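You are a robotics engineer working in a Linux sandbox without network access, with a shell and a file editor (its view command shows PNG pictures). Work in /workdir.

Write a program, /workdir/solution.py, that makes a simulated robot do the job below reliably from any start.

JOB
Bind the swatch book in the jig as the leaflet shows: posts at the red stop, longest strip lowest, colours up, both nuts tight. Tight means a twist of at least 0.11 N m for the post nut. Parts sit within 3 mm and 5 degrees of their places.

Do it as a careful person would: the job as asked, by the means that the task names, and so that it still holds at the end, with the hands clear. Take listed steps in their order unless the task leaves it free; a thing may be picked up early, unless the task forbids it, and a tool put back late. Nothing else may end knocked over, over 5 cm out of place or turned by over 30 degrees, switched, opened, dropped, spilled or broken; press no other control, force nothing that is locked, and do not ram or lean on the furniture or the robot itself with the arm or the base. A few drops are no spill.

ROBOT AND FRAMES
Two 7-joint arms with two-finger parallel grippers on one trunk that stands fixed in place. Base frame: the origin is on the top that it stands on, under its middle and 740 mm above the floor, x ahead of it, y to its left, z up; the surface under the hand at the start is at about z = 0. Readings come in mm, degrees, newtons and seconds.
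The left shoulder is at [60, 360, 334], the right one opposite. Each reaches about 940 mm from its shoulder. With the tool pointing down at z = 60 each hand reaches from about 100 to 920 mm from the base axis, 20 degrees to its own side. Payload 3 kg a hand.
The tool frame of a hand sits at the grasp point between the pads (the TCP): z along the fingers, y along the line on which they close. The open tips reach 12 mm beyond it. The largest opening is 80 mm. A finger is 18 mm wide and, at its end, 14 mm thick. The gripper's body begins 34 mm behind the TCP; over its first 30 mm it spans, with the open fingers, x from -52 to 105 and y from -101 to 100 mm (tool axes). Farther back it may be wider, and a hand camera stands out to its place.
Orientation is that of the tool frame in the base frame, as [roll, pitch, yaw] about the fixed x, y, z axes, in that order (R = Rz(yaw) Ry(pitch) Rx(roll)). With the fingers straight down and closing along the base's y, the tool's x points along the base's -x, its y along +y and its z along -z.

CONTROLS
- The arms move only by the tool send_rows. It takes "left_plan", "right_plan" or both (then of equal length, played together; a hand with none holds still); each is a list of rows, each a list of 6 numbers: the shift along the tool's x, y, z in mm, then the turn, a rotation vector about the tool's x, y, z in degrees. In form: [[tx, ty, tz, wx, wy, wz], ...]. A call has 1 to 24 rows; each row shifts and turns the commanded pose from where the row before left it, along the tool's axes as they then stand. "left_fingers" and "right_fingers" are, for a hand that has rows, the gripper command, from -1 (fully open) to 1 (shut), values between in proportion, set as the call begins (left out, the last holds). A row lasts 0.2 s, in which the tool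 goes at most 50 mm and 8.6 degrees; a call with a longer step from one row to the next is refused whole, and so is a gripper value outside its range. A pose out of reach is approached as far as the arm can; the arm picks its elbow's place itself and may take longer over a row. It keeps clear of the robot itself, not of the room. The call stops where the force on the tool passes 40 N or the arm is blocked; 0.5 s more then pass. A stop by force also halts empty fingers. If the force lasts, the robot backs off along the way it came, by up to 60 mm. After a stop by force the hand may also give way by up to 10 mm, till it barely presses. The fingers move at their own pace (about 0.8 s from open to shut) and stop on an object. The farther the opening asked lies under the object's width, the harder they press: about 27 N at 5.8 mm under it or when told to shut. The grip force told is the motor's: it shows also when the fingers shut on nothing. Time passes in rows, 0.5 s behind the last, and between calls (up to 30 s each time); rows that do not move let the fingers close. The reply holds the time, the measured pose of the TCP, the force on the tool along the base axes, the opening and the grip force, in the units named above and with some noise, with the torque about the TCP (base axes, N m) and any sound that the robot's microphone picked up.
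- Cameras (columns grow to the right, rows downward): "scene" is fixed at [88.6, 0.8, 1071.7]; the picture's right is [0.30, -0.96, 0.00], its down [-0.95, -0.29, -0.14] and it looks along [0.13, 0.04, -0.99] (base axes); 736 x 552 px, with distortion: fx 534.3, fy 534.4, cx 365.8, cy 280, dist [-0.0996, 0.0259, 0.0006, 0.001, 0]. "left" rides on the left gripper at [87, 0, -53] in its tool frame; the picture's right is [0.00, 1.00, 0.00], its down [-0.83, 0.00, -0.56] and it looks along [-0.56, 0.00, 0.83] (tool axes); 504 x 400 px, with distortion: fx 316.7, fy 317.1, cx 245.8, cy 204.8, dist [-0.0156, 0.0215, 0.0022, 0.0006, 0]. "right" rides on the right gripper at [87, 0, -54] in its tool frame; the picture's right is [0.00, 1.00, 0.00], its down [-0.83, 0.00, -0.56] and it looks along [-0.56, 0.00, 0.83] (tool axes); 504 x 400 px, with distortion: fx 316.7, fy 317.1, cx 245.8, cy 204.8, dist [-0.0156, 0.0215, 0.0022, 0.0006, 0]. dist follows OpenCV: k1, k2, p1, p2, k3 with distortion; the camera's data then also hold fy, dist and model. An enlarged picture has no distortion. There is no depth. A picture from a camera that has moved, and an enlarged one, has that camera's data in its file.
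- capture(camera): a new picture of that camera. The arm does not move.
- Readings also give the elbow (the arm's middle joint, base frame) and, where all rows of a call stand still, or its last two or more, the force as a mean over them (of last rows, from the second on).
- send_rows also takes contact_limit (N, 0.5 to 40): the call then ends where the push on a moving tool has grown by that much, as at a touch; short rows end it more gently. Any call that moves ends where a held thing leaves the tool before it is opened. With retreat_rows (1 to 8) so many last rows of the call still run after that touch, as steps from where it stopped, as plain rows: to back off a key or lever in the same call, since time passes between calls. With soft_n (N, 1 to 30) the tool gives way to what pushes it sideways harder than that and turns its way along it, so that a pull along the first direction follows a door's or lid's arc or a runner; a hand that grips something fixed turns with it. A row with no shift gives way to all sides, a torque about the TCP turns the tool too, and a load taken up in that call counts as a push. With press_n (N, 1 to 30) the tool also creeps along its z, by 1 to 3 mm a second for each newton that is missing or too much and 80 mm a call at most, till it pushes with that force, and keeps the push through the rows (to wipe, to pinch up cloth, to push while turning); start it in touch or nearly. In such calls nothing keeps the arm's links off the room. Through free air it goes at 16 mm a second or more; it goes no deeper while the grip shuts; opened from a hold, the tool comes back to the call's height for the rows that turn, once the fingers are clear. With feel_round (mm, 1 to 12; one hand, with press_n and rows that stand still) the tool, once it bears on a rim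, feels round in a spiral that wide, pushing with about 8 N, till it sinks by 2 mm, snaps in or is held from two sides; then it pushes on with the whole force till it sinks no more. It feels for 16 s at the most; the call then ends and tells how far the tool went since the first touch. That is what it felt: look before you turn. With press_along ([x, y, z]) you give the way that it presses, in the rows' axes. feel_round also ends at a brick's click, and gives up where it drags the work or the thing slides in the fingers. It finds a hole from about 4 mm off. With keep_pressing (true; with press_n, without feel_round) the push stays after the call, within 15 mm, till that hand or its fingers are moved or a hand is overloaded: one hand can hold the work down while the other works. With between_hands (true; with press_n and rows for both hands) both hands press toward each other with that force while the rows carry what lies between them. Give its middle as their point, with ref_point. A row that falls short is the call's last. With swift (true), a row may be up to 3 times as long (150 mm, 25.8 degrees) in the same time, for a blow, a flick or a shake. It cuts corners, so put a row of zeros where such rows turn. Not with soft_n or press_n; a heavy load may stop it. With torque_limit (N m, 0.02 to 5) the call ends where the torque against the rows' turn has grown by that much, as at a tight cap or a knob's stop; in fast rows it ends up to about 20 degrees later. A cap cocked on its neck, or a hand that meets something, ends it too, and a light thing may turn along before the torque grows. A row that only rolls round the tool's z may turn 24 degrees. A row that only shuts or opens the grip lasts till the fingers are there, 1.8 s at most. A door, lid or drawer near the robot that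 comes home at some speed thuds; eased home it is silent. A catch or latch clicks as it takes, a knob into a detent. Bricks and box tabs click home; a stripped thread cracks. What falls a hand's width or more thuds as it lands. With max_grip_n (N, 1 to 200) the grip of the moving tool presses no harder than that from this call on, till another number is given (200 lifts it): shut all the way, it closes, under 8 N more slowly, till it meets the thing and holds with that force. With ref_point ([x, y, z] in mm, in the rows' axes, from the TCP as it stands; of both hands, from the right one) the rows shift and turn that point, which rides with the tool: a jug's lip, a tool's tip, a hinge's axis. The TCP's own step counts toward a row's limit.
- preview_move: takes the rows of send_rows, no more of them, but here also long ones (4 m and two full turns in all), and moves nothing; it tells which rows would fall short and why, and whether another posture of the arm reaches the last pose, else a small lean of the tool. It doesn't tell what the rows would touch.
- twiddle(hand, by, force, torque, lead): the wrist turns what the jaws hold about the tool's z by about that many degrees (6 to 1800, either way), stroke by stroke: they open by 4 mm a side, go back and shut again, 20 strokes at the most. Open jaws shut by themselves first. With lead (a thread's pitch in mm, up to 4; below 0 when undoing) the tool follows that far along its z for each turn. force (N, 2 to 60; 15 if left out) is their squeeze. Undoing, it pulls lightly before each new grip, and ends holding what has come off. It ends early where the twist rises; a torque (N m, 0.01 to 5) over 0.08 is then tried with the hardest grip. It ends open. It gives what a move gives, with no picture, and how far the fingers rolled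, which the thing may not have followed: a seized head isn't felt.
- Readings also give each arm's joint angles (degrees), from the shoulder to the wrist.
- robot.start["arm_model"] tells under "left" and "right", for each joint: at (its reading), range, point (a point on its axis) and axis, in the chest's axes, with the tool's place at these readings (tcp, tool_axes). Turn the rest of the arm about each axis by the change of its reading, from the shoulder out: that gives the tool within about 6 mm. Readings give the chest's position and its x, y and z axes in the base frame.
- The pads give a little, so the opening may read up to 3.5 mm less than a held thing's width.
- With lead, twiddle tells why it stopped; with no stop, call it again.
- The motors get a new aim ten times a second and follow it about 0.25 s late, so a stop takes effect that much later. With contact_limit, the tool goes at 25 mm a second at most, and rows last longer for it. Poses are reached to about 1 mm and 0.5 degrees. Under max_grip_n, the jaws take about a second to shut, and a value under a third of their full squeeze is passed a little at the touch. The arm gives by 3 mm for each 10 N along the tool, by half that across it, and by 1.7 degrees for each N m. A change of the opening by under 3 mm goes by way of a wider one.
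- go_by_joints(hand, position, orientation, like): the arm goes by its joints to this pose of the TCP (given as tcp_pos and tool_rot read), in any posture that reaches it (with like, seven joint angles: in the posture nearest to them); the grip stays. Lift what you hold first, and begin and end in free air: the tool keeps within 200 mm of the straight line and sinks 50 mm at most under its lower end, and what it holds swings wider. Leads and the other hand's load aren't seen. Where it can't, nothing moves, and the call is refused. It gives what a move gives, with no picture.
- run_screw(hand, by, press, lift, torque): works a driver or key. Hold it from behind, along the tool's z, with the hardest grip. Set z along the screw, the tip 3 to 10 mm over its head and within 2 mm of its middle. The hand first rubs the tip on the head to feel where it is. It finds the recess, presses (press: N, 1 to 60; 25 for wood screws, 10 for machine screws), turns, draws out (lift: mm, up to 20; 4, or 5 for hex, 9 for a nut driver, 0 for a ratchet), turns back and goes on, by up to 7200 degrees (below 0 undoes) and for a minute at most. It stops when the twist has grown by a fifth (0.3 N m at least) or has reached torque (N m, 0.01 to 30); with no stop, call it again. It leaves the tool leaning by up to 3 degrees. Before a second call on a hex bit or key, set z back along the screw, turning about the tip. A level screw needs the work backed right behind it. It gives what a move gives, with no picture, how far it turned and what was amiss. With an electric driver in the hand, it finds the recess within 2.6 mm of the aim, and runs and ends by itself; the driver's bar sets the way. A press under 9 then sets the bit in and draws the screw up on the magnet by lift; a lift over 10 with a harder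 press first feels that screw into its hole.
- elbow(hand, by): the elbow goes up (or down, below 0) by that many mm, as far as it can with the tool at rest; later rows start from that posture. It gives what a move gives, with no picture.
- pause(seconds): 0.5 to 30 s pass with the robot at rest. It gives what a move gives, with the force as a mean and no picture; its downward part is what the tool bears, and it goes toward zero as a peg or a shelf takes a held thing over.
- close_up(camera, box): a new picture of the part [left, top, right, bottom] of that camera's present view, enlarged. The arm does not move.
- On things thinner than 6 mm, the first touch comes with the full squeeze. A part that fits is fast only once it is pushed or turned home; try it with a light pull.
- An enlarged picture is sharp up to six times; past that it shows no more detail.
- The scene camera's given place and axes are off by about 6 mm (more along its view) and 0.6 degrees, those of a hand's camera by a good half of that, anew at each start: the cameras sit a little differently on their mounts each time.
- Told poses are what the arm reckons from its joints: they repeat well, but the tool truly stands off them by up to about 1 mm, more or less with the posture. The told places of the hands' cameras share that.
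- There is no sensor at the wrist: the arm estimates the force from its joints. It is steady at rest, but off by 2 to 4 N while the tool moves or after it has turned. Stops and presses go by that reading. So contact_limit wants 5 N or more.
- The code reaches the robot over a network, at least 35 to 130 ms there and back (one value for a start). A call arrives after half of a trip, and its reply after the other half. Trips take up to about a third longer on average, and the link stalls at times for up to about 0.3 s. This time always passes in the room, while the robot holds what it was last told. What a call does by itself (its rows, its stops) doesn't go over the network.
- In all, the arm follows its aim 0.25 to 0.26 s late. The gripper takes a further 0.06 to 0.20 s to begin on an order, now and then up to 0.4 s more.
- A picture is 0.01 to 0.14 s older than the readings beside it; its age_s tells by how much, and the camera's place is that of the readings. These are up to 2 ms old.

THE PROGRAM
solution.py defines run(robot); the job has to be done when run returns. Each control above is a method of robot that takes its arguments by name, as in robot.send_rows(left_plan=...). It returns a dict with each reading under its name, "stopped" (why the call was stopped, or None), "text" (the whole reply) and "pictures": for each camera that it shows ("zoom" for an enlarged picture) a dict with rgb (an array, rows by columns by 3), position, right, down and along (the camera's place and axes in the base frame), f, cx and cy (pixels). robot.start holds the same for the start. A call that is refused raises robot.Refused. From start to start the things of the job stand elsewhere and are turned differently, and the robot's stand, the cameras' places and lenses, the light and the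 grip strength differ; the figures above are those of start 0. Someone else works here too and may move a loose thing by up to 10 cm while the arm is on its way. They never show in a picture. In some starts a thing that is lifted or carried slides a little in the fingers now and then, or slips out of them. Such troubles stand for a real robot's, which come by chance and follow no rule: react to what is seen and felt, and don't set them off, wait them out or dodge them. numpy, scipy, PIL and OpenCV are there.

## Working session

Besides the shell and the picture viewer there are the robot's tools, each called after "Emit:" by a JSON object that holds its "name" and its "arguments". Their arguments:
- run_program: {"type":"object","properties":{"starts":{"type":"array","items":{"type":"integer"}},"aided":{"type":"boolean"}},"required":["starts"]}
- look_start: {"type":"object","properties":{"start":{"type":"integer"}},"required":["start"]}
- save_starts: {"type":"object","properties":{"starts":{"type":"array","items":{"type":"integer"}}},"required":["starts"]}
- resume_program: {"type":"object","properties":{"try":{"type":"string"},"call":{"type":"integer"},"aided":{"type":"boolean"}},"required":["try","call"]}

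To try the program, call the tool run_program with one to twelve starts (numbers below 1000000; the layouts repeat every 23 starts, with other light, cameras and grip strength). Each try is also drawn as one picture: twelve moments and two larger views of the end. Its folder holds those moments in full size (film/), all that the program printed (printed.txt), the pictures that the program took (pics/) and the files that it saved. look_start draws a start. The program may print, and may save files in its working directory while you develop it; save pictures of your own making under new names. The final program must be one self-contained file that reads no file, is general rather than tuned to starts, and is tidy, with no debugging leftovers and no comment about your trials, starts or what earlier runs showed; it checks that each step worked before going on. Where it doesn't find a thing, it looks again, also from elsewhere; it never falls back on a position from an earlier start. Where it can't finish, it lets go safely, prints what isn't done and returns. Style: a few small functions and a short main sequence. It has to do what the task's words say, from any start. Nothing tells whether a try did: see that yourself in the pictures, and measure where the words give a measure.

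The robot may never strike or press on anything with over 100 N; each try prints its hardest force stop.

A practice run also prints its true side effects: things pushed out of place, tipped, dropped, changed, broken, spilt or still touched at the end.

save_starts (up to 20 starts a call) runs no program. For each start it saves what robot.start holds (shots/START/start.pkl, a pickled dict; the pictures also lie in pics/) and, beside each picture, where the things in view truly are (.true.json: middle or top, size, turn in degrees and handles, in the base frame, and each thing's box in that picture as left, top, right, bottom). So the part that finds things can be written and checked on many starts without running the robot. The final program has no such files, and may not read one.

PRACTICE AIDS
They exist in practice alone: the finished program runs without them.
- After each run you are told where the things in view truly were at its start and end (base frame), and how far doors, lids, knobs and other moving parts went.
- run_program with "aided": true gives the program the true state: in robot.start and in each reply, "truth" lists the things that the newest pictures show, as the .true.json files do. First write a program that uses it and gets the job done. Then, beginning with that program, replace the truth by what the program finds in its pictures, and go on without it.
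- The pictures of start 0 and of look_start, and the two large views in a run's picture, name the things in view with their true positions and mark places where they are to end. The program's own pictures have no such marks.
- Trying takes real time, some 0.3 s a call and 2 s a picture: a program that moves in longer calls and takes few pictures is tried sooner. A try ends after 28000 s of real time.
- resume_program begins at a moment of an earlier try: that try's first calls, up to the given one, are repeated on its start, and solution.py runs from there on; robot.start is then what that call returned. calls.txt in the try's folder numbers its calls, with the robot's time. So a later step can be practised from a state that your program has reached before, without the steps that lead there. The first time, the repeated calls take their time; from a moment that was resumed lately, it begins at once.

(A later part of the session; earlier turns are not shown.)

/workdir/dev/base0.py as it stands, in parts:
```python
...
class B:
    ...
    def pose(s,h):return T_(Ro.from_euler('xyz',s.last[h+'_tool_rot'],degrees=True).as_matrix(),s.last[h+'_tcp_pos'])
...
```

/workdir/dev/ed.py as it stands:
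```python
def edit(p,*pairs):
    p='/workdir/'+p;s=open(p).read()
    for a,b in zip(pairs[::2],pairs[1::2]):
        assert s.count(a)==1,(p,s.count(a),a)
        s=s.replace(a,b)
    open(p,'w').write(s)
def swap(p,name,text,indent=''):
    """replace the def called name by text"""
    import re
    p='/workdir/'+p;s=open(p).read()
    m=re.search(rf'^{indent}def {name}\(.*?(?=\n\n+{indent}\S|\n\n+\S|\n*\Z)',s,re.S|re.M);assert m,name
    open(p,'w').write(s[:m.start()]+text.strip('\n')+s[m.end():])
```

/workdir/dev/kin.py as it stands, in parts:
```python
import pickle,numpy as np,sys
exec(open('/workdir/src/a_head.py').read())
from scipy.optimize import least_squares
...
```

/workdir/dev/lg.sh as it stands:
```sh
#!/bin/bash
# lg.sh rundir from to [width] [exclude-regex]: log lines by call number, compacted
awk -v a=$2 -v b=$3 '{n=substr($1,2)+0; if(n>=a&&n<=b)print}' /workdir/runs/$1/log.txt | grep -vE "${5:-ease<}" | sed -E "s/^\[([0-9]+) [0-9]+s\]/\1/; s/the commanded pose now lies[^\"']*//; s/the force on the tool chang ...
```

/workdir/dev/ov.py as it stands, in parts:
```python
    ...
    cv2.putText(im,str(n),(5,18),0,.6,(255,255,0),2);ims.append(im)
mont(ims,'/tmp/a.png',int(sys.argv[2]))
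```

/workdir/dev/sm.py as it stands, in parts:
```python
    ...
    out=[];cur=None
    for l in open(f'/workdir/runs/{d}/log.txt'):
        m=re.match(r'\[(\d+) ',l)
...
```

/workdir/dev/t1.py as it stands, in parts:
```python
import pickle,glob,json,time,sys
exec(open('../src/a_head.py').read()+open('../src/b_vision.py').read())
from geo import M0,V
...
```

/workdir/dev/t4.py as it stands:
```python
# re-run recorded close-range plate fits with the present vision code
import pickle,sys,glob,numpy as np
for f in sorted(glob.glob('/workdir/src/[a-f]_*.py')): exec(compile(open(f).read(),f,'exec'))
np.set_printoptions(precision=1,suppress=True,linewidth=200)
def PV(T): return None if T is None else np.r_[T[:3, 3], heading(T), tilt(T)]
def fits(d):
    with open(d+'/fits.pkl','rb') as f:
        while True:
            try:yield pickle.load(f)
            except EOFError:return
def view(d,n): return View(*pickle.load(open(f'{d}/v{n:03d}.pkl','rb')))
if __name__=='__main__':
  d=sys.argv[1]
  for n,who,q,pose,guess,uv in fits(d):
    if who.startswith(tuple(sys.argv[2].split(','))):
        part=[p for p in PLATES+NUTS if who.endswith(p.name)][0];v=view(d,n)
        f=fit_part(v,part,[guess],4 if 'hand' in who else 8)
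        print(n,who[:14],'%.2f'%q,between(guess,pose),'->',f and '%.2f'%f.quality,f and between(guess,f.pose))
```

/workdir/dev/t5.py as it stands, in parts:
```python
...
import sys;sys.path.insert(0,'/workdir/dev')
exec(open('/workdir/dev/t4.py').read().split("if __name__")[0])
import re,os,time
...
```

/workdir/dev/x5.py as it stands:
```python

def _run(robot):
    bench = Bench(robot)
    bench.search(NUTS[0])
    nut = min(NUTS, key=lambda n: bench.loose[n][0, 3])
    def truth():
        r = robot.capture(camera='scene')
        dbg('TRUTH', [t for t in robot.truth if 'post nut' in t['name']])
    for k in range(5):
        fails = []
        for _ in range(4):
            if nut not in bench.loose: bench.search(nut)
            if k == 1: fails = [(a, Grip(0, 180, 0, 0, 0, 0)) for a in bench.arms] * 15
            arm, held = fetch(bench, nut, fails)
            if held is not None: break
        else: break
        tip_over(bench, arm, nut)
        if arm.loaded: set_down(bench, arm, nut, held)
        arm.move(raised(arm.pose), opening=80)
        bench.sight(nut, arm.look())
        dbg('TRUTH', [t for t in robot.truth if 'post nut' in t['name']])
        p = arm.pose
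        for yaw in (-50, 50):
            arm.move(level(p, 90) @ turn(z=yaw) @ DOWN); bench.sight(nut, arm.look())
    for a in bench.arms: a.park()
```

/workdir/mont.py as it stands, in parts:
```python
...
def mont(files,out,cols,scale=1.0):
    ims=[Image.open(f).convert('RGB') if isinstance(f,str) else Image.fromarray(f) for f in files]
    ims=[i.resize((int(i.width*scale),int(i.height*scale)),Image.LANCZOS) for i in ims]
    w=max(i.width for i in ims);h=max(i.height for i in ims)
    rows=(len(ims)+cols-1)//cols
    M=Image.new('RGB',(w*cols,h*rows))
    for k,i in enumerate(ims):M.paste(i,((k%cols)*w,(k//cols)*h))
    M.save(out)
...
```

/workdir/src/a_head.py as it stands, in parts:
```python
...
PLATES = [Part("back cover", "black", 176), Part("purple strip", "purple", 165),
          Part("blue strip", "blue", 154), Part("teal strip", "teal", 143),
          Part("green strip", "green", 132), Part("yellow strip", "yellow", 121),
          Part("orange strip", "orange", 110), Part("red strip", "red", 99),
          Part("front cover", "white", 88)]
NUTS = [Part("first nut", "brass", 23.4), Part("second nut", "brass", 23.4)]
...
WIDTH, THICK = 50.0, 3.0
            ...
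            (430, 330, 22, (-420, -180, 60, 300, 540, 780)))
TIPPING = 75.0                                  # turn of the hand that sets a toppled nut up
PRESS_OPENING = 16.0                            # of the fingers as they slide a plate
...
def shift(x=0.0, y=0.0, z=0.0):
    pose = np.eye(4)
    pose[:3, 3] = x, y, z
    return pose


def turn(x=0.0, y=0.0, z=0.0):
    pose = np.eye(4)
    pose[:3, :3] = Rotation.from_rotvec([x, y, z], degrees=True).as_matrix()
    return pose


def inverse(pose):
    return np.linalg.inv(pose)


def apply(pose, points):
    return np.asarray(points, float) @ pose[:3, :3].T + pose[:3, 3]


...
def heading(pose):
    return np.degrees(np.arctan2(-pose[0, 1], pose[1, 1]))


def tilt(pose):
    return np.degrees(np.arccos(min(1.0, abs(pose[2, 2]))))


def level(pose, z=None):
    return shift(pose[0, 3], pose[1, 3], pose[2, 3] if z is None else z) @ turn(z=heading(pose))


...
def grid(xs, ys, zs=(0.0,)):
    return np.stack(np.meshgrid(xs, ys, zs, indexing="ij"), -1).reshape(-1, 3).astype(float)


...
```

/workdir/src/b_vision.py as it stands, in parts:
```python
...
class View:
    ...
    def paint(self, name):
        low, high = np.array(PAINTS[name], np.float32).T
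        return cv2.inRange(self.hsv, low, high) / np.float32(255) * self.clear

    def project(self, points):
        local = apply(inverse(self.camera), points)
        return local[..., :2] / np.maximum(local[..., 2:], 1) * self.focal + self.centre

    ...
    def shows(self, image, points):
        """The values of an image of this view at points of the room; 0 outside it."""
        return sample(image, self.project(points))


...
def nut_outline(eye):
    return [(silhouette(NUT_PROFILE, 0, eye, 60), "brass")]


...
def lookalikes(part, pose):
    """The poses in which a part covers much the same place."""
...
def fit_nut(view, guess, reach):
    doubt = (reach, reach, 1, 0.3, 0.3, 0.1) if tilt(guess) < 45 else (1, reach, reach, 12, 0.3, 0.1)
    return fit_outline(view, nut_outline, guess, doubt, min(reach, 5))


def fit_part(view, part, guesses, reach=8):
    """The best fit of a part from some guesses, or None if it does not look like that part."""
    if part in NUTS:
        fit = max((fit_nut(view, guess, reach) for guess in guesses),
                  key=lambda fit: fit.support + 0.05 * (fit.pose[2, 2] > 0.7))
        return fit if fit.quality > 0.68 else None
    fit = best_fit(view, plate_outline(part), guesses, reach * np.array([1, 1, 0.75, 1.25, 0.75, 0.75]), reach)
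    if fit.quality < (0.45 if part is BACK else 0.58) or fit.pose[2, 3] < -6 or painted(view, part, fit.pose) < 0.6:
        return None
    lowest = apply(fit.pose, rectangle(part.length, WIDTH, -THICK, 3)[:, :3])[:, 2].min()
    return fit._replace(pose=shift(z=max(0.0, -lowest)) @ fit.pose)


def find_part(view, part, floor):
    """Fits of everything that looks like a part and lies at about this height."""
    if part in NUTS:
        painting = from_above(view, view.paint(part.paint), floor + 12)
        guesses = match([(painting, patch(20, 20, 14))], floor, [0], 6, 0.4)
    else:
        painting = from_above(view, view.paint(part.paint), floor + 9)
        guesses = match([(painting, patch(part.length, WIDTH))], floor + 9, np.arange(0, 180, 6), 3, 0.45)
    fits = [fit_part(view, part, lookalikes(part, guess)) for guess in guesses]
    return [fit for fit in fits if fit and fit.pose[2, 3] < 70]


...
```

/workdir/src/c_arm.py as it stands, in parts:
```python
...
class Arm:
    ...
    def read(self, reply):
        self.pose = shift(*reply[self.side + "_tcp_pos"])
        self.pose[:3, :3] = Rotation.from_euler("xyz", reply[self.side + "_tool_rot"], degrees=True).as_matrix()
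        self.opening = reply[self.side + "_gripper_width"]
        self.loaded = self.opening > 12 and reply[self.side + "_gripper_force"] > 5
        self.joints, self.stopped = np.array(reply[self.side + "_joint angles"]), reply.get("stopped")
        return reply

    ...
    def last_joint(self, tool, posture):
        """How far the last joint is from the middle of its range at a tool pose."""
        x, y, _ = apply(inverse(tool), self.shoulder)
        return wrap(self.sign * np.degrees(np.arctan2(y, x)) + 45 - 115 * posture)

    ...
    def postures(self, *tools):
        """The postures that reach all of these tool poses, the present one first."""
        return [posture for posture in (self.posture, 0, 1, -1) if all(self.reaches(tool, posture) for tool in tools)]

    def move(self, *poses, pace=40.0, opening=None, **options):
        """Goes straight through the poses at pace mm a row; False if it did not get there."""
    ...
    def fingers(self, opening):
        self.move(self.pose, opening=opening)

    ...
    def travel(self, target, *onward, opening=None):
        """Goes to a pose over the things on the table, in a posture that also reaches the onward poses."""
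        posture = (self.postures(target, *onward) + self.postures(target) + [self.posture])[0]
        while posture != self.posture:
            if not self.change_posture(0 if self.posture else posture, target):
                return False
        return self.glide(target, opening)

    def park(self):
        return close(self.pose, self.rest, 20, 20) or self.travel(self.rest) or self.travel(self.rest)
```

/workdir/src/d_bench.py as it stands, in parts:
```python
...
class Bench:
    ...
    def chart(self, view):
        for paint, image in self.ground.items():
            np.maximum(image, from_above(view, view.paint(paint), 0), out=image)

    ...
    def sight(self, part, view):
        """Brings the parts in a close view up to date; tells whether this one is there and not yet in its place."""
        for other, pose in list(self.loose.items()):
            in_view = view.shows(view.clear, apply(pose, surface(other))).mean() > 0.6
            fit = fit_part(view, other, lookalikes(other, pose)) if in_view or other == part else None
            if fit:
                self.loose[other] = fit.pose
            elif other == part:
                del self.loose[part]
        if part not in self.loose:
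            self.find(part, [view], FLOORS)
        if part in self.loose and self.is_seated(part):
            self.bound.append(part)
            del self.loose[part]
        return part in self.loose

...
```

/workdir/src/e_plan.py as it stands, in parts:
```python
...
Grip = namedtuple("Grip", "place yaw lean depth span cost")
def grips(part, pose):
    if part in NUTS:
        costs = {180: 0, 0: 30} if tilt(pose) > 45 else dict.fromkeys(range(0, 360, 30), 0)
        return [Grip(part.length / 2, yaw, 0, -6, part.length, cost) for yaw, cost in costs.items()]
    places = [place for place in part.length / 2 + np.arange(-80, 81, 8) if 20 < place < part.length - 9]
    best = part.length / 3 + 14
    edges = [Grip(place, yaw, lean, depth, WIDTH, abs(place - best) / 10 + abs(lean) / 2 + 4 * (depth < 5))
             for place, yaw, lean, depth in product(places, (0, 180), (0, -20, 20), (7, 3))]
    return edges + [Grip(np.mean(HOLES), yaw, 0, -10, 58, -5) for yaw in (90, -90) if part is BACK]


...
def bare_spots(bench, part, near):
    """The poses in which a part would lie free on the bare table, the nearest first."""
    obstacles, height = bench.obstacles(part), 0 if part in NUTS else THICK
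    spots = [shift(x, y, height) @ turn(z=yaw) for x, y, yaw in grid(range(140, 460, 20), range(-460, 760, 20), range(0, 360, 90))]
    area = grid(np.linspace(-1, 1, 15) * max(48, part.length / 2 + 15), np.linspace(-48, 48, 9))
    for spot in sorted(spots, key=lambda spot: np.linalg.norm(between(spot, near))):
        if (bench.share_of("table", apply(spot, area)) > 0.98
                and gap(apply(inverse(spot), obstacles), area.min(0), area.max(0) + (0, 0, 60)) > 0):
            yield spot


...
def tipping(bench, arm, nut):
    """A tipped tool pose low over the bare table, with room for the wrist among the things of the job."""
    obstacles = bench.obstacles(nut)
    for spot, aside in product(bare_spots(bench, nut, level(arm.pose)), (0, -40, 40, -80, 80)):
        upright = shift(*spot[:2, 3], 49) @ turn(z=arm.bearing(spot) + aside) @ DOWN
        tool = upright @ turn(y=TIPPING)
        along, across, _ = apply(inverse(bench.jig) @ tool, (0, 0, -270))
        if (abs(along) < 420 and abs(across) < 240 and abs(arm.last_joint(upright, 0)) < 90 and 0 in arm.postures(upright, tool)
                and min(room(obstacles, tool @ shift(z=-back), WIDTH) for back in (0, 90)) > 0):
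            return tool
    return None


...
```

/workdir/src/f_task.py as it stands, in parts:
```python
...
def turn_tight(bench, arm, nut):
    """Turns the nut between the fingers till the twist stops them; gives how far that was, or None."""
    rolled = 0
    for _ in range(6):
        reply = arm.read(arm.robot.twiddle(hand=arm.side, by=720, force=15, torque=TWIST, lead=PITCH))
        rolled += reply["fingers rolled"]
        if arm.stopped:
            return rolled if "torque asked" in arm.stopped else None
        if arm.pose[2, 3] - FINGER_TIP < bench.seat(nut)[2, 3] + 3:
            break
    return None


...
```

```bash
cd /workdir && for d in 016_start0 016_start7; do dev/lg.sh $d 12 170 210 'ease<|pick<|glide<|search<|choose|FIT find_|note_jig|calibrate' | sed -E "s/'name': 'post nut' //g; s/'box': [^]]*\]//g; s/'size': [^]]*\]//g" | head -75; done
```

```text
13 FIT sight second nut view 13 [372.29 -265.7 -0.07 -0. 0. ] q 0.78 moved [-0.08 1.2 -0.01 -0. 0. -0. ]
15 FIT sight second nut view 15 [372.33 -265.31 -0.06 0. 0.01] q 0.83 moved [0.03 0.39 0.01 0.01 0.01 0. ]
21 fingers<pick r [373.1 -265.6 17.8] [179.8 0.0 -179.9] w 23.0 q [13 17 -2 164 -20 -2 32] 
23 FIT in_hand second nut view 23 [371.59 -265.36 30.15 0. 0.1 ] q 0.85 moved [-0.11 -0.35 0.21 -0. -0. 0. ]
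23 >> pick right0 second nut -> [0.88 -0.12 17.65 0.1 179.8 ]
23 >> tipping right0 second nut -> [420. -220. 49. 101.28 105. ]
25 tip_over r [419.3 -220.3 49.0] [179.7 -75.1 -78.2] w 23.0 q [23 40 22 127 -63 94 -7] {cl10} 
26 fingers<tip_over r [419.3 -220.4 49.0] [179.7 -75.1 -78.1] w 50.0 q [23 40 22 127 -63 94 -7] 
27 tip_over r [420.8 -219.7 119.1] [180.0 0.0 -78.8] w 50.0 q [-2 -1 23 159 1 22 -80] 
27 >> tip_over right0 second nut -> None
28 r [420.8 -219.5 119.1] [180.0 0.0 -78.8] w 79.9 q [-2 -1 23 159 1 22 -80] 
29 FIT sight second nut view 29 [422. -234.23 11.52 107.93 90. ] q 0.72 moved [2. -14.23 11.52 -82.27 59.85 82.26]
29 TRUTH [{'centre': [418.0 -224.0 12.0]  'yaw': -164.0 'tilt': 90 'foot_top_z': [-5.0 28.0] 'handles': [[416.0 -219.0 12.0]]} {'centre': [482.0 -24
30 r [420.4 -220.3 89.6] [-180.0 -0.2 -128.7] w 79.9 q [1 5 19 158 -6 17 -26] 
32 r [420.6 -219.0 89.2] [-179.9 0.2 -28.9] w 79.9 q [-11 6 30 158 -10 17 -123] 
50 FIT sight second nut view 50 [420.73 -234.52 11.59 104.62 90. ] q 0.83 moved [2.44 -8.41 11.59 -79.9 61.74 79.9 ]
52 FIT sight second nut view 52 [421.24 -234.37 11.7 106.52 90. ] q 0.78 moved [3.44 -11.08 11.71 -81.27 60.66 81.27]
58 fingers<pick r [416.8 -219.1 18.8] [-180.0 -0.1 -73.6] w 22.7 q [49 22 -17 152 46 9 -120] 
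60 FIT in_hand second nut view 60 [421.16 -234.13 41.29 107.17 90. ] q 0.77 moved [0.01 -0.22 -0.02 -0.64 -0. -0. ]
60 >> pick right0 second nut -> [15.91 -0.17 7.13 -0.77 90.1 ]
60 >> tipping right0 second nut -> [420. -220. 49. 101.28 105. ]
62 tip_over r [420.0 -219.7 49.5] [-179.2 -74.7 -79.6] w 22.7 q [83 45 -35 130 -34 68 -26] {cl10} 
63 fingers<tip_over r [420.1 -219.8 49.6] [-179.1 -74.7 -79.6] w 49.7 q [83 45 -35 130 -34 68 -26] 
64 tip_over r [420.4 -219.3 119.2] [179.9 -0.2 -78.7] w 49.7 q [69 -1 -48 159 -2 22 -78] 
64 >> tip_over right0 second nut -> None
65 r [420.4 -219.2 119.1] [179.9 -0.2 -78.7] w 79.9 q [69 -1 -48 159 -2 22 -78] 
66 TRUTH [{'centre': [415.0 -196.0 12.0]  'yaw': -163.0 'tilt': 90 'foot_top_z': [-5.0 28.0] 'handles': [[416.0 -201.0 12.0]]} {'centre': [482.0 -24
67 r [420.2 -220.4 88.9] [-180.0 0.1 -129.3] w 79.9 q [73 8 -47 158 21 18 -44] 
69 r [420.5 -218.5 90.0] [179.8 0.1 -27.9] w 79.9 q [57 6 -33 158 11 17 -139] 
70 FIT sight second nut view 70 [411.02 -184.57 11.54 -71.96 90. ] q 0.80 moved [-3.9 11.31 11.66 55.82 76.89 -55.81]
72 FIT sight second nut view 72 [411.79 -184.39 11.62 -74.65 90. ] q 0.68 moved [-2.82 11.2 11.68 57.85 75.87 -57.84]
74 FIT sight second nut view 74 [411.41 -184.58 11.85 -74.36 90. ] q 0.73 moved [-3.45 11. 11.83 57.63 75.98 -57.62]
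80 fingers<pick r [414.8 -200.5 17.9] [179.6 0.4 -74.6] w 22.7 q [48 22 -15 152 42 9 -113] 
82 FIT in_hand second nut view 82 [409.86 -183.68 42.23 -73.83 90.01] q 0.85 moved [-0.58 -0.98 -0.38 -0.52 0. 0. ]
82 >> pick right0 second nut -> [-16.59 -0.02 5.59 179.23 90.4 ]
82 >> tipping right0 second nut -> [420. -200. 49. 103.99 105. ]
84 tip_over r [419.6 -199.3 48.4] [-179.8 -75.1 -75.9] w 22.7 q [83 44 -33 129 -36 69 -26] {cl10} 
85 fingers<tip_over r [419.6 -199.3 48.4] [-179.8 -75.0 -75.8] w 49.7 q [83 44 -33 129 -36 69 -26] 
86 tip_over r [419.7 -199.9 119.9] [-179.8 0.0 -76.2] w 49.7 q [67 0 -43 158 0 22 -80] 
86 >> tip_over right0 second nut -> None
87 r [419.8 -199.8 119.9] [-179.7 -0.1 -76.2] w 79.9 q [67 0 -43 158 0 22 -79] 
88 TRUTH [{'centre': [396.0 -162.0 12.0]  'yaw': -177.0 'tilt': 180 'foot_top_z': [0.0 23.0] 'handles': [[396.0 -162.0 6.0]]} {'centre': [482.0 -248
89 r [420.3 -199.7 89.3] [179.7 -0.2 -126.2] w 79.9 q [72 9 -43 156 20 19 -44] 
90 FIT sight second nut view 90 [396.41 -161.83 23.4 0. 180. ] q 0.87 moved [0.1 -0.51 23.34 -0. 180. -0. ]
91 r [420.1 -199.9 90.7] [-179.8 -0.1 -26.0] w 79.9 q [52 6 -25 157 10 17 -137] 
92 FIT sight second nut view 92 [395.6 -161.33 23.41 -0. 180. ] q 0.82 moved [-0.8 0.5 23.21 -0. -180. 0. ]
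94 FIT sight second nut view 94 [395.13 -161.55 23.33 -0. 179.99] q 0.92 moved [-0.47 -0.22 23.12 -0. -179.99 -0.01]
96 FIT sight second nut view 96 [395.19 -161.78 23.32 0. 180. ] q 0.72 moved [0.06 -0.23 23.18 -0. 180. -0. ]
102 fingers<pick r [394.5 -162.1 18.0] [179.9 0.3 0.1] w 22.7 q [45 21 -8 154 28 7 -171] 
104 FIT in_hand second nut view 104 [395.2 -162.13 53.53 0. 179.9 ] q 0.91 moved [-0.3 -0.25 -0.21 -0. -0. -0. ]
104 >> pick right0 second nut -> [0.96 -0.05 -5.53 -179.9 0.32]
104 >> tipping right0 second nut -> [400. -160. 49. 110.49 105. ]
106 tip_over r [399.9 -160.4 49.0] [180.0 -74.9 -69.6] w 22.7 q [79 41 -24 128 -42 73 -21] {cl10} 
107 fingers<tip_over r [399.9 -160.5 48.7] [180.0 -74.9 -70.1] w 49.7 q [79 41 -24 128 -42 74 -21] 
108 tip_over r [400.1 -160.4 119.0] [180.0 0.0 -69.2] w 49.7 q [60 0 -29 157 0 22 -81] 
108 >> tip_over right0 second nut -> None
109 r [399.8 -159.1 119.0] [180.0 -0.1 -69.2] w 79.7 q [60 0 -29 157 0 22 -80] 
110 TRUTH [{'centre': [383.0 -123.0 12.0]  'yaw': -152.0 'tilt': 90 'foot_top_z': [-5.0 28.0] 'handles': [[380.0 -118.0 12.0]]} {'centre': [482.0 -2
111 r [400.2 -160.0 90.7] [179.8 -0.1 -119.3] w 79.7 q [66 7 -32 157 13 18 -40] 
112 FIT sight second nut view 112 [388.54 -132.8 11.48 118.49 90.01] q 0.72 moved [5.5 -10.62 11.46 -89.69 53.37 89.68]
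113 r [399.8 -158.9 89.8] [180.0 -0.2 -18.9] w 79.7 q [48 6 -16 157 6 17 -134] 
114 FIT sight second nut view 114 [388.14 -132.64 11.46 120.3 90. ] q 0.70 moved [5.13 -10.04 11.59 -90.94 52.18 90.94]
121 >> make_room second nut -> None
135 FIT sight second nut view 135 [387.49 -133.42 11.72 118.35 90. ] q 0.70 moved [4. -8.99 11.74 -89.59 53.45 89.59]
137 FIT sight second nut view 137 [387.71 -133.46 11.93 118.74 90. ] q 0.87 moved [5.73 -10.24 11.81 -89.86 53.2 89.86]
143 fingers<pick l [380.4 -119.8 17.8] [-180.0 0.2 118.7] w 23.0 q [34 39 20 118 -28 28 14] 
145 FIT in_hand second nut view 145 [387.88 -132.99 42.09 117.84 90.01] q 0.89 moved [-0.36 0.07 0.57 0.91 0.01 0. ]
145 >> pick left0 second nut -> [-14.9 -0.21 5.56 -179.14 90.19]
145 >> tipping left0 second nut -> [400. -140. 49. -135.77 105. ]
147 tip_over l [399.8 -139.6 48.4] [-179.6 -74.7 43.7] w 23.0 q [63 61 14 82 -69 101 -31] {cl10} 
148 fingers<tip_over l [399.8 -139.6 48.4] [179.5 -75.1 44.5] w 50.0 q [63 61 14 82 -69 101 -30] 
149 tip_over l [400.4 -140.2 119.7] [-179.9 0.2 44.3] w 50.0 q [16 35 41 114 -33 44 -59] 
149 >> tip_over left0 second nut -> None
150 l [400.5 -140.1 119.4] [-179.8 0.2 44.3] w 79.9 q [16 35 41 114 -33 44 -59] 
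151 TRUTH [{'centre': [379.0 -180.0 12.0]  'yaw': 115.0 'tilt': 180 'foot_top_z': [0.0 23.0] 'handles': [[379.0 -180.0 6.0]]} {'centre': [482.0 -248
13 FIT sight first nut view 13 [360.08 168.39 0.03 -0. 0.01] q 0.83 moved [2.49 -2.85 0.06 0. 0.01 -0. ]
15 FIT sight first nut view 15 [360.41 168.25 0.03 0. 0.01] q 0.90 moved [0.32 -0.14 0.01 0. 0.01 0. ]
21 fingers<pick l [360.5 168.1 18.3] [-179.9 0.3 -150.2] w 22.8 q [41 19 -3 160 23 1 45] 
23 FIT in_hand first nut view 23 [360.11 168.55 30.31 0. 0. ] q 0.86 moved [0.2 -0.09 0.07 0. -0. 0. ]
23 >> pick left0 first nut -> [-0.03 0.02 18.19 29.8 179.68]
23 >> tipping left0 first nut -> [140. 60. 49. -35.05 105. ]
25 swing<change_posture l [313.6 69.3 137.8] [-173.7 6.4 141.6] w 22.8 q [55 -6 -6 163 17 16 -5] 
26 swing<change_posture l [342.9 70.7 134.0] [-172.3 13.8 141.1] w 22.8 q [43 -2 8 161 43 7 -30] 
27 swing<change_posture l [357.7 95.0 124.7] [-175.6 18.8 141.7] w 22.8 q [25 2 29 159 71 -2 -56] 
28 swing<change_posture l [344.2 131.5 112.7] [179.3 17.9 142.2] w 22.8 q [7 6 49 159 92 -10 -76] 
29 swing<change_posture l [296.0 160.9 109.3] [176.3 11.1 142.2] w 22.8 q [-9 10 68 156 121 -19 -104] 
30 swing<change_posture l [219.2 167.1 125.8] [179.7 0.1 141.1] w 22.8 q [-24 14 85 154 148 -28 -130] 
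32 tip_over l [140.8 60.6 118.0] [-179.5 -5.1 145.0] w 22.8 q [35 19 43 138 164 -32 -124] {cl10} ['SHORT: row 2 (row 2: joint 5 6 at its end (1 is at the shoulder); short by 1.0 mm and 7.0 degrees)'] 
32 >> tip_over left1 first nut -> None
32 >> free_spot left1 first nut -> [140. 60. 0. -90. 0.]
34 set_down l [140.2 59.7 18.9] [-179.6 -5.0 119.7] w 22.8 q [49 33 33 138 138 -24 -122] {cl8} 
35 fingers<let_go l [140.1 59.6 18.0] [-179.6 -5.0 119.7] w 31.7 q [49 34 33 138 138 -24 -122] 
36 let_go<set_down l [139.9 59.5 90.4] [-179.6 -4.9 119.7] w 31.7 q [36 25 46 139 149 -32 -133] 
36 >> set_down left1 first nut -> None
37 l [140.0 59.5 90.1] [-179.6 -5.0 119.8] w 79.9 q [36 25 46 139 149 -32 -133] 
38 FIT sight first nut view 38 [139.38 61.66 0.02 0. 0.02] q 0.77 moved [-0.62 1.66 0.02 0.02 0.01 0. ]
38 TRUTH [{'centre': [409.0 153.0 12.0]  'yaw': 79.0 'tilt': 0 'foot_top_z': [0.0 23.0] 'handles': [[409.0 153.0 17.0]]} {'centre': [140.0 61.0 12.0
39 l [140.1 59.2 89.6] [-179.8 0.0 69.5] w 79.9 q [28 25 58 144 134 -30 -166] 
40 FIT sight first nut view 40 [139.91 61.54 0.06 0. 0.01] q 0.72 moved [0.53 -0.12 0.04 0.01 -0. 0. ]
41 l [139.9 59.3 90.3] [-179.9 0.1 170.4] w 79.9 q [46 19 36 142 154 -25 -85] 
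42 FIT sight first nut view 42 [138.76 61.32 0.11 0. 0.01] q 0.83 moved [-1.15 -0.21 0.05 -0. 0.01 0. ]
44 FIT sight first nut view 44 [140.07 61.45 0.16 0. 0.01] q 0.78 moved [1.31 0.12 0.04 0.01 -0.01 0. ]
46 FIT sight first nut view 46 [139.93 61.57 0.38 0. 0.01] q 0.80 moved [-0.14 0.13 0.22 0.01 0. 0. ]
52 fingers<pick l [140.6 62.4 18.4] [-179.9 -0.1 59.9] w 23.1 q [46 31 41 148 110 -21 -149] 
54 FIT in_hand first nut view 54 [139.91 61.65 31.18 -0.1 0.01] q 0.86 moved [0.08 -0.12 0.1 -0. 0. 0. ]
54 >> pick left1 first nut -> [-1.15 0. 17.92 -120.1 179.87]
54 >> tipping left1 first nut -> None
54 >> tip_over left1 first nut -> None
54 >> free_spot left1 first nut -> [140. 60. 0. -0. 0.]
56 set_down l [140.2 61.1 18.3] [-179.9 -0.1 59.8] w 23.1 q [46 31 41 148 111 -22 -150] {cl8} 
57 fingers<let_go l [140.3 61.1 18.5] [-179.9 -0.1 59.8] w 32.0 q [46 31 41 148 111 -22 -150] 
58 let_go<set_down l [139.9 60.7 89.5] [-180.0 -0.1 59.8] w 32.0 q [24 27 62 146 129 -31 -170] 
58 >> set_down left1 first nut -> None
59 l [140.3 60.5 90.2] [-179.9 0.0 59.8] w 79.9 q [24 27 63 146 129 -32 -170] 
60 FIT sight first nut view 60 [139.75 59.91 0.09 0. 0.01] q 0.82 moved [-0.25 -0.09 0.09 0.01 -0.01 0. ]
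60 TRUTH [{'centre': [409.0 153.0 12.0]  'yaw': 79.0 'tilt': 0 'foot_top_z': [0.0 23.0] 'handles': [[409.0 153.0 17.0]]} {'centre': [140.0 59.0 12.0
61 l [139.9 60.9 89.2] [-180.0 -0.1 15.8] w 79.9 q [22 29 66 147 125 -33 -210] ['SHORT: row 7 (row 7: joint 6 7 at its end (1 is at the shoulder); short by 1.0 mm and 6.0 degrees)'] 
62 FIT sight first nut view 62 [139.9 59.54 0.17 -0. 0.01] q 0.85 moved [0.15 -0.37 0.08 -0. -0.01 -0. ]
63 l [139.9 61.5 90.9] [-179.9 0.5 109.7] w 79.9 q [38 20 45 143 147 -26 -138] 
64 FIT sight first nut view 64 [139.61 60.07 0.12 0. 0.01] q 0.72 moved [-0.29 0.53 -0.05 0.01 0. 0. ]
66 FIT sight first nut view 66 [139.83 59.7 0.19 0. 0.01] q 0.77 moved [0.22 -0.36 0.07 0.01 -0. 0. ]
68 FIT sight first nut view 68 [139.68 59.73 0.27 -0. 0.01] q 0.80 moved [-0.15 0.03 0.08 0. -0.01 -0. ]
74 fingers<pick l [140.0 59.0 18.5] [-179.9 -0.1 59.7] w 23.1 q [50 30 37 146 117 -20 -156] 
76 FIT in_hand first nut view 76 [139.62 59.89 28.91 -0.1 0.02] q 0.86 moved [0.84 0.46 -1.06 0. -0. -0. ]
76 >> pick left1 first nut -> [1.25 -0.12 19.29 -120.3 179.86]
76 >> tipping left1 first nut -> None
76 >> tip_over left1 first nut -> None
76 >> free_spot left1 first nut -> [140. 60. 0. -0. 0.]
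78 set_down l [138.8 58.5 19.9] [179.9 0.0 59.8] w 23.1 q [51 30 36 146 119 -19 -157] {cl8} 
79 fingers<let_go l [138.8 58.5 19.1] [179.9 0.0 59.8] w 32.0 q [52 30 36 146 119 -19 -157] 
80 let_go<set_down l [139.1 58.8 90.2] [179.9 0.0 59.8] w 32.0 q [29 24 57 144 135 -29 -176] 
80 >> set_down left1 first nut -> None
81 l [139.2 58.6 90.3] [179.9 0.0 59.8] w 79.9 q [29 24 57 144 135 -29 -176] 
82 FIT sight first nut view 82 [139.41 58.85 0.04 0. 0.01] q 0.75 moved [-0.59 -1.15 0.04 0.01 -0.01 0. ]
82 TRUTH [{'centre': [409.0 153.0 12.0]  'yaw': 79.0 'tilt': 0 'foot_top_z': [0.0 23.0] 'handles': [[409.0 153.0 17.0]]} {'centre': [139.0 59.0 12.0
83 l [138.1 59.1 89.2] [180.0 0.0 16.3] w 79.9 q [22 29 65 146 125 -33 -209] ['SHORT: row 7 (row 7: joint 6 7 at its end (1 is at the shoulder); short by 1.0 mm and 7.0 degrees)'] 
84 FIT sight first nut view 84 [139.31 58.67 0.06 -0. 0.01] q 0.82 moved [-0.1 -0.18 0.03 0. -0.01 -0. ]
85 l [139.7 58.5 90.3] [180.0 0.2 110.2] w 79.9 q [39 20 44 142 147 -26 -138] 
86 FIT sight first nut view 86 [139.04 59.01 0.04 0. 0.02] q 0.80 moved [-0.26 0.34 -0.03 0.02 -0. 0. ]
88 FIT sight first nut view 88 [139.09 59.28 0.15 0. 0.01] q 0.75 moved [0.05 0.28 0.12 0.01 -0.01 0. ]
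90 FIT sight first nut view 90 [139.35 59.09 0.26 0. 0.01] q 0.82 moved [0.26 -0.19 0.11 -0. -0.01 0. ]
96 fingers<pick l [140.0 59.5 17.7] [180.0 -0.4 59.9] w 23.1 q [51 30 36 146 118 -20 -156] 
98 FIT in_hand first nut view 98 [139.48 59.09 30.73 0. 0.01] q 0.86 moved [0.23 -0.3 0.07 0. 0. 0. ]
98 >> pick left1 first nut -> [-0.95 -0.01 17.36 -120.1 179.6 ]
98 >> tipping left1 first nut -> None
98 >> tip_over left1 first nut -> None
98 >> free_spot left1 first nut -> [140. 60. 0. -0. 0.]
100 set_down l [140.1 60.1 17.9] [-180.0 -0.4 59.9] w 23.1 q [52 30 35 145 120 -19 -158] {cl8} 
101 fingers<let_go l [140.1 60.1 17.8] [-180.0 -0.4 59.9] w 32.0 q [52 30 35 145 120 -19 -158] 
102 let_go<set_down l [139.2 60.1 89.5] [179.9 -0.4 59.8] w 32.0 q [29 25 57 145 134 -30 -175] 
```

```bash
cd /workdir && cat > dev/t7.py <<'E'
exec(open('/workdir/dev/t4.py').read().split("if __name__")[0])
sys.path.insert(0,'/workdir');from mont import mont
cases=[('016_start0',n,xy,k) for ns,xy,k in (((13,15),(372,-265),0),((29,31,33,50,52),(418,-223.5),90),((66,68,70,72,74),(415,-196),90),((88,90,92,94,96),(396,-162),180),((110,112,114,135,137),(383,-123),90),((151,153,155),(379,-180),180)) for n in ns]
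cases+=[('016_start7',n,(139.5,60),0) for n in (38,40,42,64,66)]
def crop(v,c,pose,R=26):
    u=v.project(c);s=v.focal/np.linalg.norm(c-v.camera[:3,3]);k=200/(2*R*s)
    M=np.array([[k,0,100-k*u[0]],[0,k,100-k*u[1]]]);im=np.uint8(np.clip(cv2.warpAffine(v.rgb,M,(200,200),flags=cv2.INTER_CUBIC)*1.3,0,255))
    if pose is not None:
        for p in v.project(apply(pose,nut_outline(apply(inverse(pose),v.camera[:3,3]))[0][0][:,:3]))[::2]:
            cv2.circle(im,tuple(np.round((M@[*p,1])*16).astype(int).tolist()),8,(0,255,255),-1,cv2.LINE_AA,4)
    return im
if __name__=='__main__':
  ims=[]
  for d,n,xy,k in cases:
    v=view('/workdir/runs/'+d,n);fits=[fit_nut(v,g,8) for g in lookalikes(NUTS[0],shift(*xy))]
    f=max(fits,key=lambda f:f.support);ly=sorted(fits[2:],key=lambda f:-f.support)
    print(n,k,'up %.2f down %.2f'%(fits[0].support,fits[1].support),'lying',' '.join('%.2f@%d'%(f.support,heading(f.pose)) for f in ly[:5]))
    im=crop(v,np.r_[xy,11.6],f.pose);cv2.putText(im,str(n),(3,14),0,.5,(255,255,0),1);ims.append(im)
  mont(ims,'/tmp/a.png',8)
E
python dev/t7.py
```

```text
13 0 up 0.43 down 0.13 lying 0.17@90 0.15@1 0.13@-89 0.13@-22 0.08@-53
15 0 up 0.50 down 0.16 lying 0.21@-154 0.21@4 0.20@154 0.19@14 0.16@-179
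29 90 up 0.28 down 0.05 lying 0.36@107 0.35@104 0.23@-57 0.23@-90 0.16@68
31 90 up -0.05 down -0.00 lying 0.19@114 0.18@101 0.16@-156 0.15@-56 0.08@-84
33 90 up -0.04 down 0.06 lying 0.33@107 0.28@104 0.18@-58 0.11@-31 0.08@-89
50 90 up 0.10 down 0.03 lying 0.44@104 0.44@107 0.17@-38 0.15@-58 0.12@-90
52 90 up -0.09 down 0.20 lying 0.43@106 0.38@104 0.17@-89 0.08@-58 0.08@72
66 90 up 0.02 down 0.26 lying 0.40@-74 0.38@-70 0.24@123 0.23@88 0.18@-158
68 90 up 0.00 down -0.10 lying 0.45@-76 0.41@-78 0.15@117 0.15@86 0.09@-102
70 90 up -0.01 down -0.00 lying 0.45@-72 0.41@-70 0.14@125 0.11@91 0.08@-49
72 90 up 0.16 down 0.02 lying 0.30@-71 0.30@-74 0.26@121 0.21@94 0.11@-38
74 90 up 0.17 down 0.25 lying 0.39@-74 0.34@-72 0.25@92 0.25@122 0.09@60
88 180 up 0.19 down 0.56 lying 0.33@-67 0.32@-73 0.23@95 0.20@117 0.12@-166
90 180 up 0.14 down 0.49 lying 0.22@-99 0.17@-109 0.15@87 0.13@63 0.06@-9
92 180 up 0.16 down 0.46 lying 0.31@-42 0.30@155 0.28@-35 0.22@151 0.13@129
94 180 up 0.15 down 0.57 lying 0.15@1 0.14@162 0.06@-158 0.06@118 0.04@-18
96 180 up 0.16 down 0.37 lying 0.25@176 0.20@-168 0.20@170 0.15@8 0.08@-3
110 90 up 0.14 down 0.12 lying 0.45@118 0.32@113 0.23@-78 0.21@-57 0.20@-40
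112 90 up -0.03 down 0.08 lying 0.35@118 0.25@113 0.23@-80 0.18@-42 0.15@132
114 90 up 0.04 down 0.10 lying 0.35@120 0.26@126 0.24@-78 0.23@-53 0.17@-41
135 90 up 0.21 down 0.25 lying 0.32@118 0.28@-79 0.23@-42 0.16@132 0.13@-58
137 90 up 0.08 down 0.22 lying 0.50@118 0.23@106 0.18@-81 0.15@30 0.13@-58
151 180 up 0.16 down 0.65 lying 0.44@51 0.36@44 0.27@-143 0.25@-119 0.13@-53
153 180 up 0.22 down 0.50 lying 0.31@19 0.29@9 0.29@-155 0.22@-176 0.08@-21
155 180 up 0.17 down 0.56 lying 0.38@87 0.38@76 0.30@-89 0.30@-84 0.28@-107
38 0 up 0.38 down 0.16 lying 0.24@-56 0.19@-76 0.11@33 0.09@88 0.09@148
40 0 up 0.36 down 0.22 lying 0.25@-94 0.24@-120 0.11@148 0.09@168 0.08@-143
42 0 up 0.46 down 0.08 lying 0.19@1 0.17@92 0.16@-92 0.16@-61 0.14@-24
64 0 up 0.36 down 0.14 lying 0.26@-61 0.20@89 0.20@-3 0.16@-87 0.13@120
66 0 up 0.41 down 0.16 lying 0.29@-123 0.26@-103 0.17@85 0.16@148 0.14@-29
```

View /tmp/a.png

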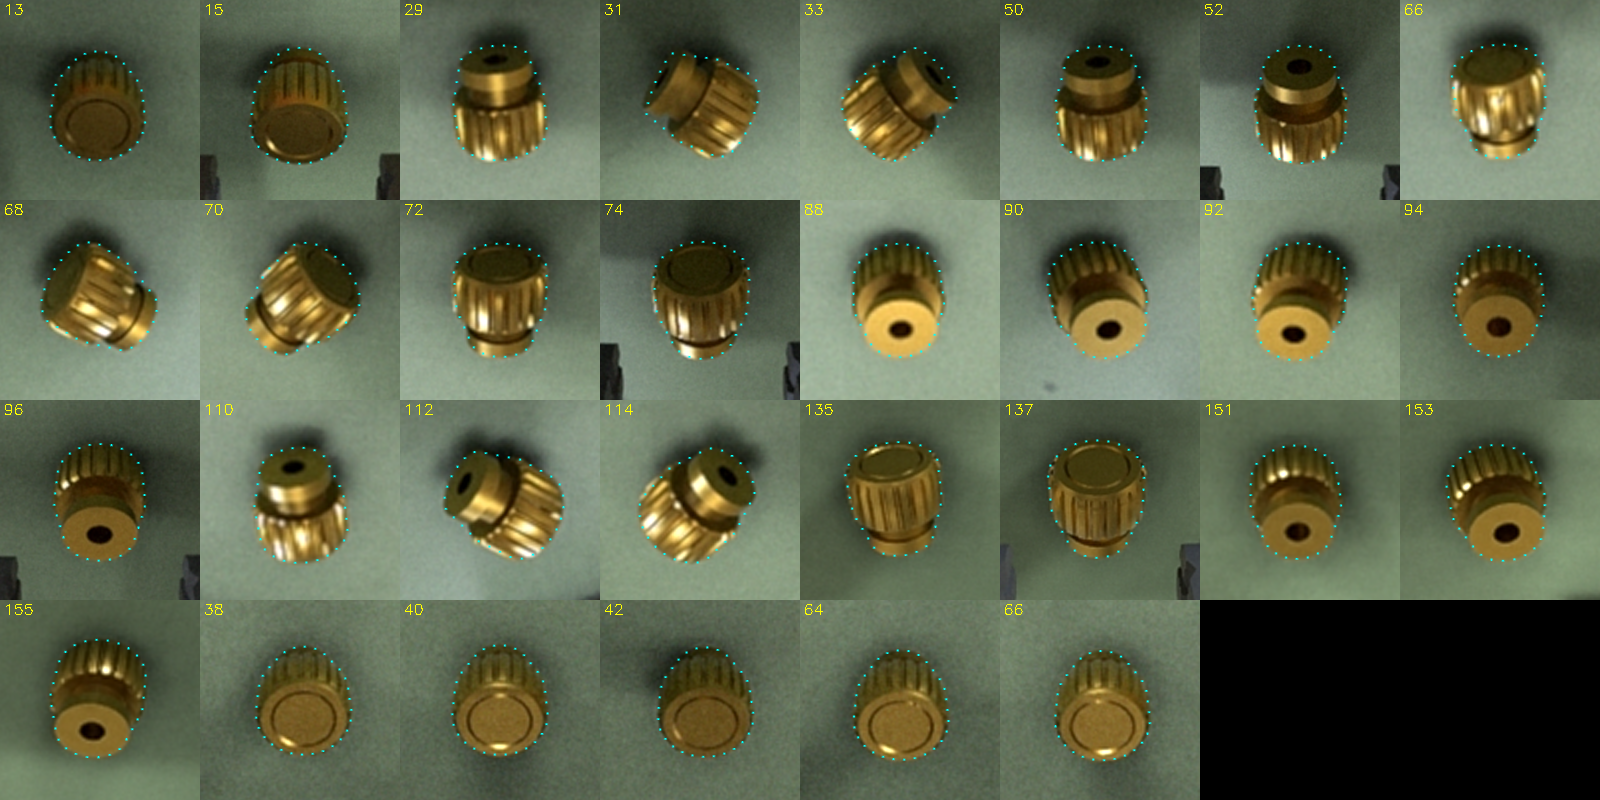

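```bash
cd /workdir && cat > dev/t8.py <<'E'
exec(open('/workdir/dev/t7.py').read().split("if __name__=='__main__':\n  ims")[0])
data=[]
for d,n,xy,k in cases:
    v=view('/workdir/runs/'+d,n);f=max([fit_nut(v,g,8) for g in lookalikes(NUTS[0],shift(*xy))],key=lambda f:f.support);data.append((v,f.pose))
    br=v.paint('brass');v.paint=lambda n,br=br:br
def prof(p): return ((p[0],0),(p[0],4),(p[1],p[2]),(p[3],p[4]),(p[5],p[6]))
def score(p):
    global NUT_PROFILE
    NUT_PROFILE=prof(p)
    fs=[fit_nut(v,g,3) for v,g in data]
    return np.mean([f.support for f in fs]),np.min([f.quality for f in fs])
p=np.array([8.5,11.7,11,11.7,21.5,10.5,23]);best=score(p);print(best)
for st in (1,.5,.3):
  for it in range(2):
    for i,w in enumerate((.5,.5,2,.5,2,1,.5)):
        for s in (1,-1):
            q=p.copy();q[i]+=s*st*w;r=score(q)
            if r[0]>best[0]+.002:p,best=q,r;break
  print(np.round(p,2).tolist(),best)
pts=grid((-5,0,5),(-5,0,5),(8,12,16))
print([round(float(v.shows(v.paint('brass'),apply(g,pts)).mean()),2) for v,g in data])
E
python dev/t8.py
```

```text
(np.float64(0.42574397203929487), np.float64(0.5666666666666667))
[8.5, 11.7, 11.0, 11.7, 21.5, 10.5, 23.5] (np.float64(0.42777706310927854), np.float64(0.5833333333333334))
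[8.5, 11.7, 11.0, 11.7, 21.5, 10.5, 23.25] (np.float64(0.4300187819697558), np.float64(0.6))
[8.5, 11.7, 11.0, 11.7, 21.5, 10.5, 23.25] (np.float64(0.4300187819697558), np.float64(0.6))
[1.0, 1.0, 1.0, 1.0, 1.0, 1.0, 1.0, 0.89, 0.95, 0.91, 0.9, 0.94, 1.0, 0.99, 0.96, 0.96, 1.0, 0.93, 1.0, 0.96, 1.0, 1.0, 0.96, 0.98, 1.0, 1.0, 1.0, 1.0, 1.0, 1.0]
```

```bash
cd /workdir && python - <<'E'
exec(open('dev/ed.py').read())
swap('src/b_vision.py','painted','''
def painted(view, part, pose):
    """The share of the part in sight that has its paint."""
    spots = apply(pose, grid((-5, 0, 5), (-5, 0, 5), (8, 12, 16)) if part in NUTS
                  else grid(np.linspace(-0.45, 0.45, 16) * part.length, (-18, -9, 9, 18)))
    return view.shows(view.paint(part.paint), spots).sum() / max(view.shows(view.clear, spots).sum(), 16)
''')
edit('src/b_vision.py','return fit if fit.quality > 0.68 else None','return fit if fit.quality > 0.5 and painted(view, part, fit.pose) > 0.6 else None',
'if fit and fit.pose[2, 3] < 70]','if fit and fit.pose[2, 3] < 70 and (part in PLATES or fit.quality > 0.65)]')
edit('src/d_bench.py','''not yet in its place."""
''','''not yet in its place."""
        self.chart(view)
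''')
edit('src/e_plan.py','''        costs = {180: 0, 0: 30} if tilt(pose) > 45 else dict.fromkeys(range(0, 360, 30), 0)
        return [Grip(part.length / 2, yaw, 0, -6, part.length, cost) for yaw, cost in costs.items()]
''','''        ways = [(180, -20, 0), (180, 0, 20), (0, 0, 40)] if tilt(pose) > 45 else [(yaw, 0, 0) for yaw in range(0, 360, 30)]
        return [Grip(part.length / 2, yaw, lean, -5, part.length, cost) for yaw, lean, cost in ways]
''','max(48, part.length / 2 + 15), np.linspace(-48, 48, 9))','(part.length / 2 + 20), np.linspace(-1, 1, 9) * (32 if part in NUTS else 48))',
'abs(arm.last_joint(upright, 0)) < 90 and 0 in arm.postures(upright, tool)','abs(arm.last_joint(upright, 0)) < 130 and 0 in arm.postures(shift(z=70) @ upright, tool)',
'shift(*spot[:2, 3], 49)','shift(*spot[:2, 3], 44)')
edit('src/a_head.py','TIPPING = 75.0','TIPPING = 70.0')
s=open('dev/x5.py').read()
s=s.replace("            if k == 1: fails = [(a, Grip(0, 180, 0, 0, 0, 0)) for a in bench.arms] * 15\n","").replace('range(5)','range(6)')
s=s[:s.index('        p = arm.pose')]+'''    for a in bench.arms: a.park()
def tip_over(bench, arm, nut):
    tool = tipping(bench, arm, nut)
    if tool is None:
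        return
    above = shift(z=70) @ tool
    if arm.travel(above @ turn(y=-TIPPING), tool) and arm.move(above, tool, contact_limit=10):
        if bench.jig[1, 3] < 50:
            arm.move(shift(z=-28) @ tool, pace=1.3, contact_limit=6)
            arm.move(shift(z=3) @ arm.pose)
        arm.fingers(WIDTH)
        bench.loose[nut] = level(tool, 0)
    if tilt(arm.pose) > 10:
        arm.move(above, above @ turn(y=-TIPPING))
'''
open('dev/x5.py','w').write(s)
E
dev/mkd.sh dev/x5.py
```

```text
(no output)
```

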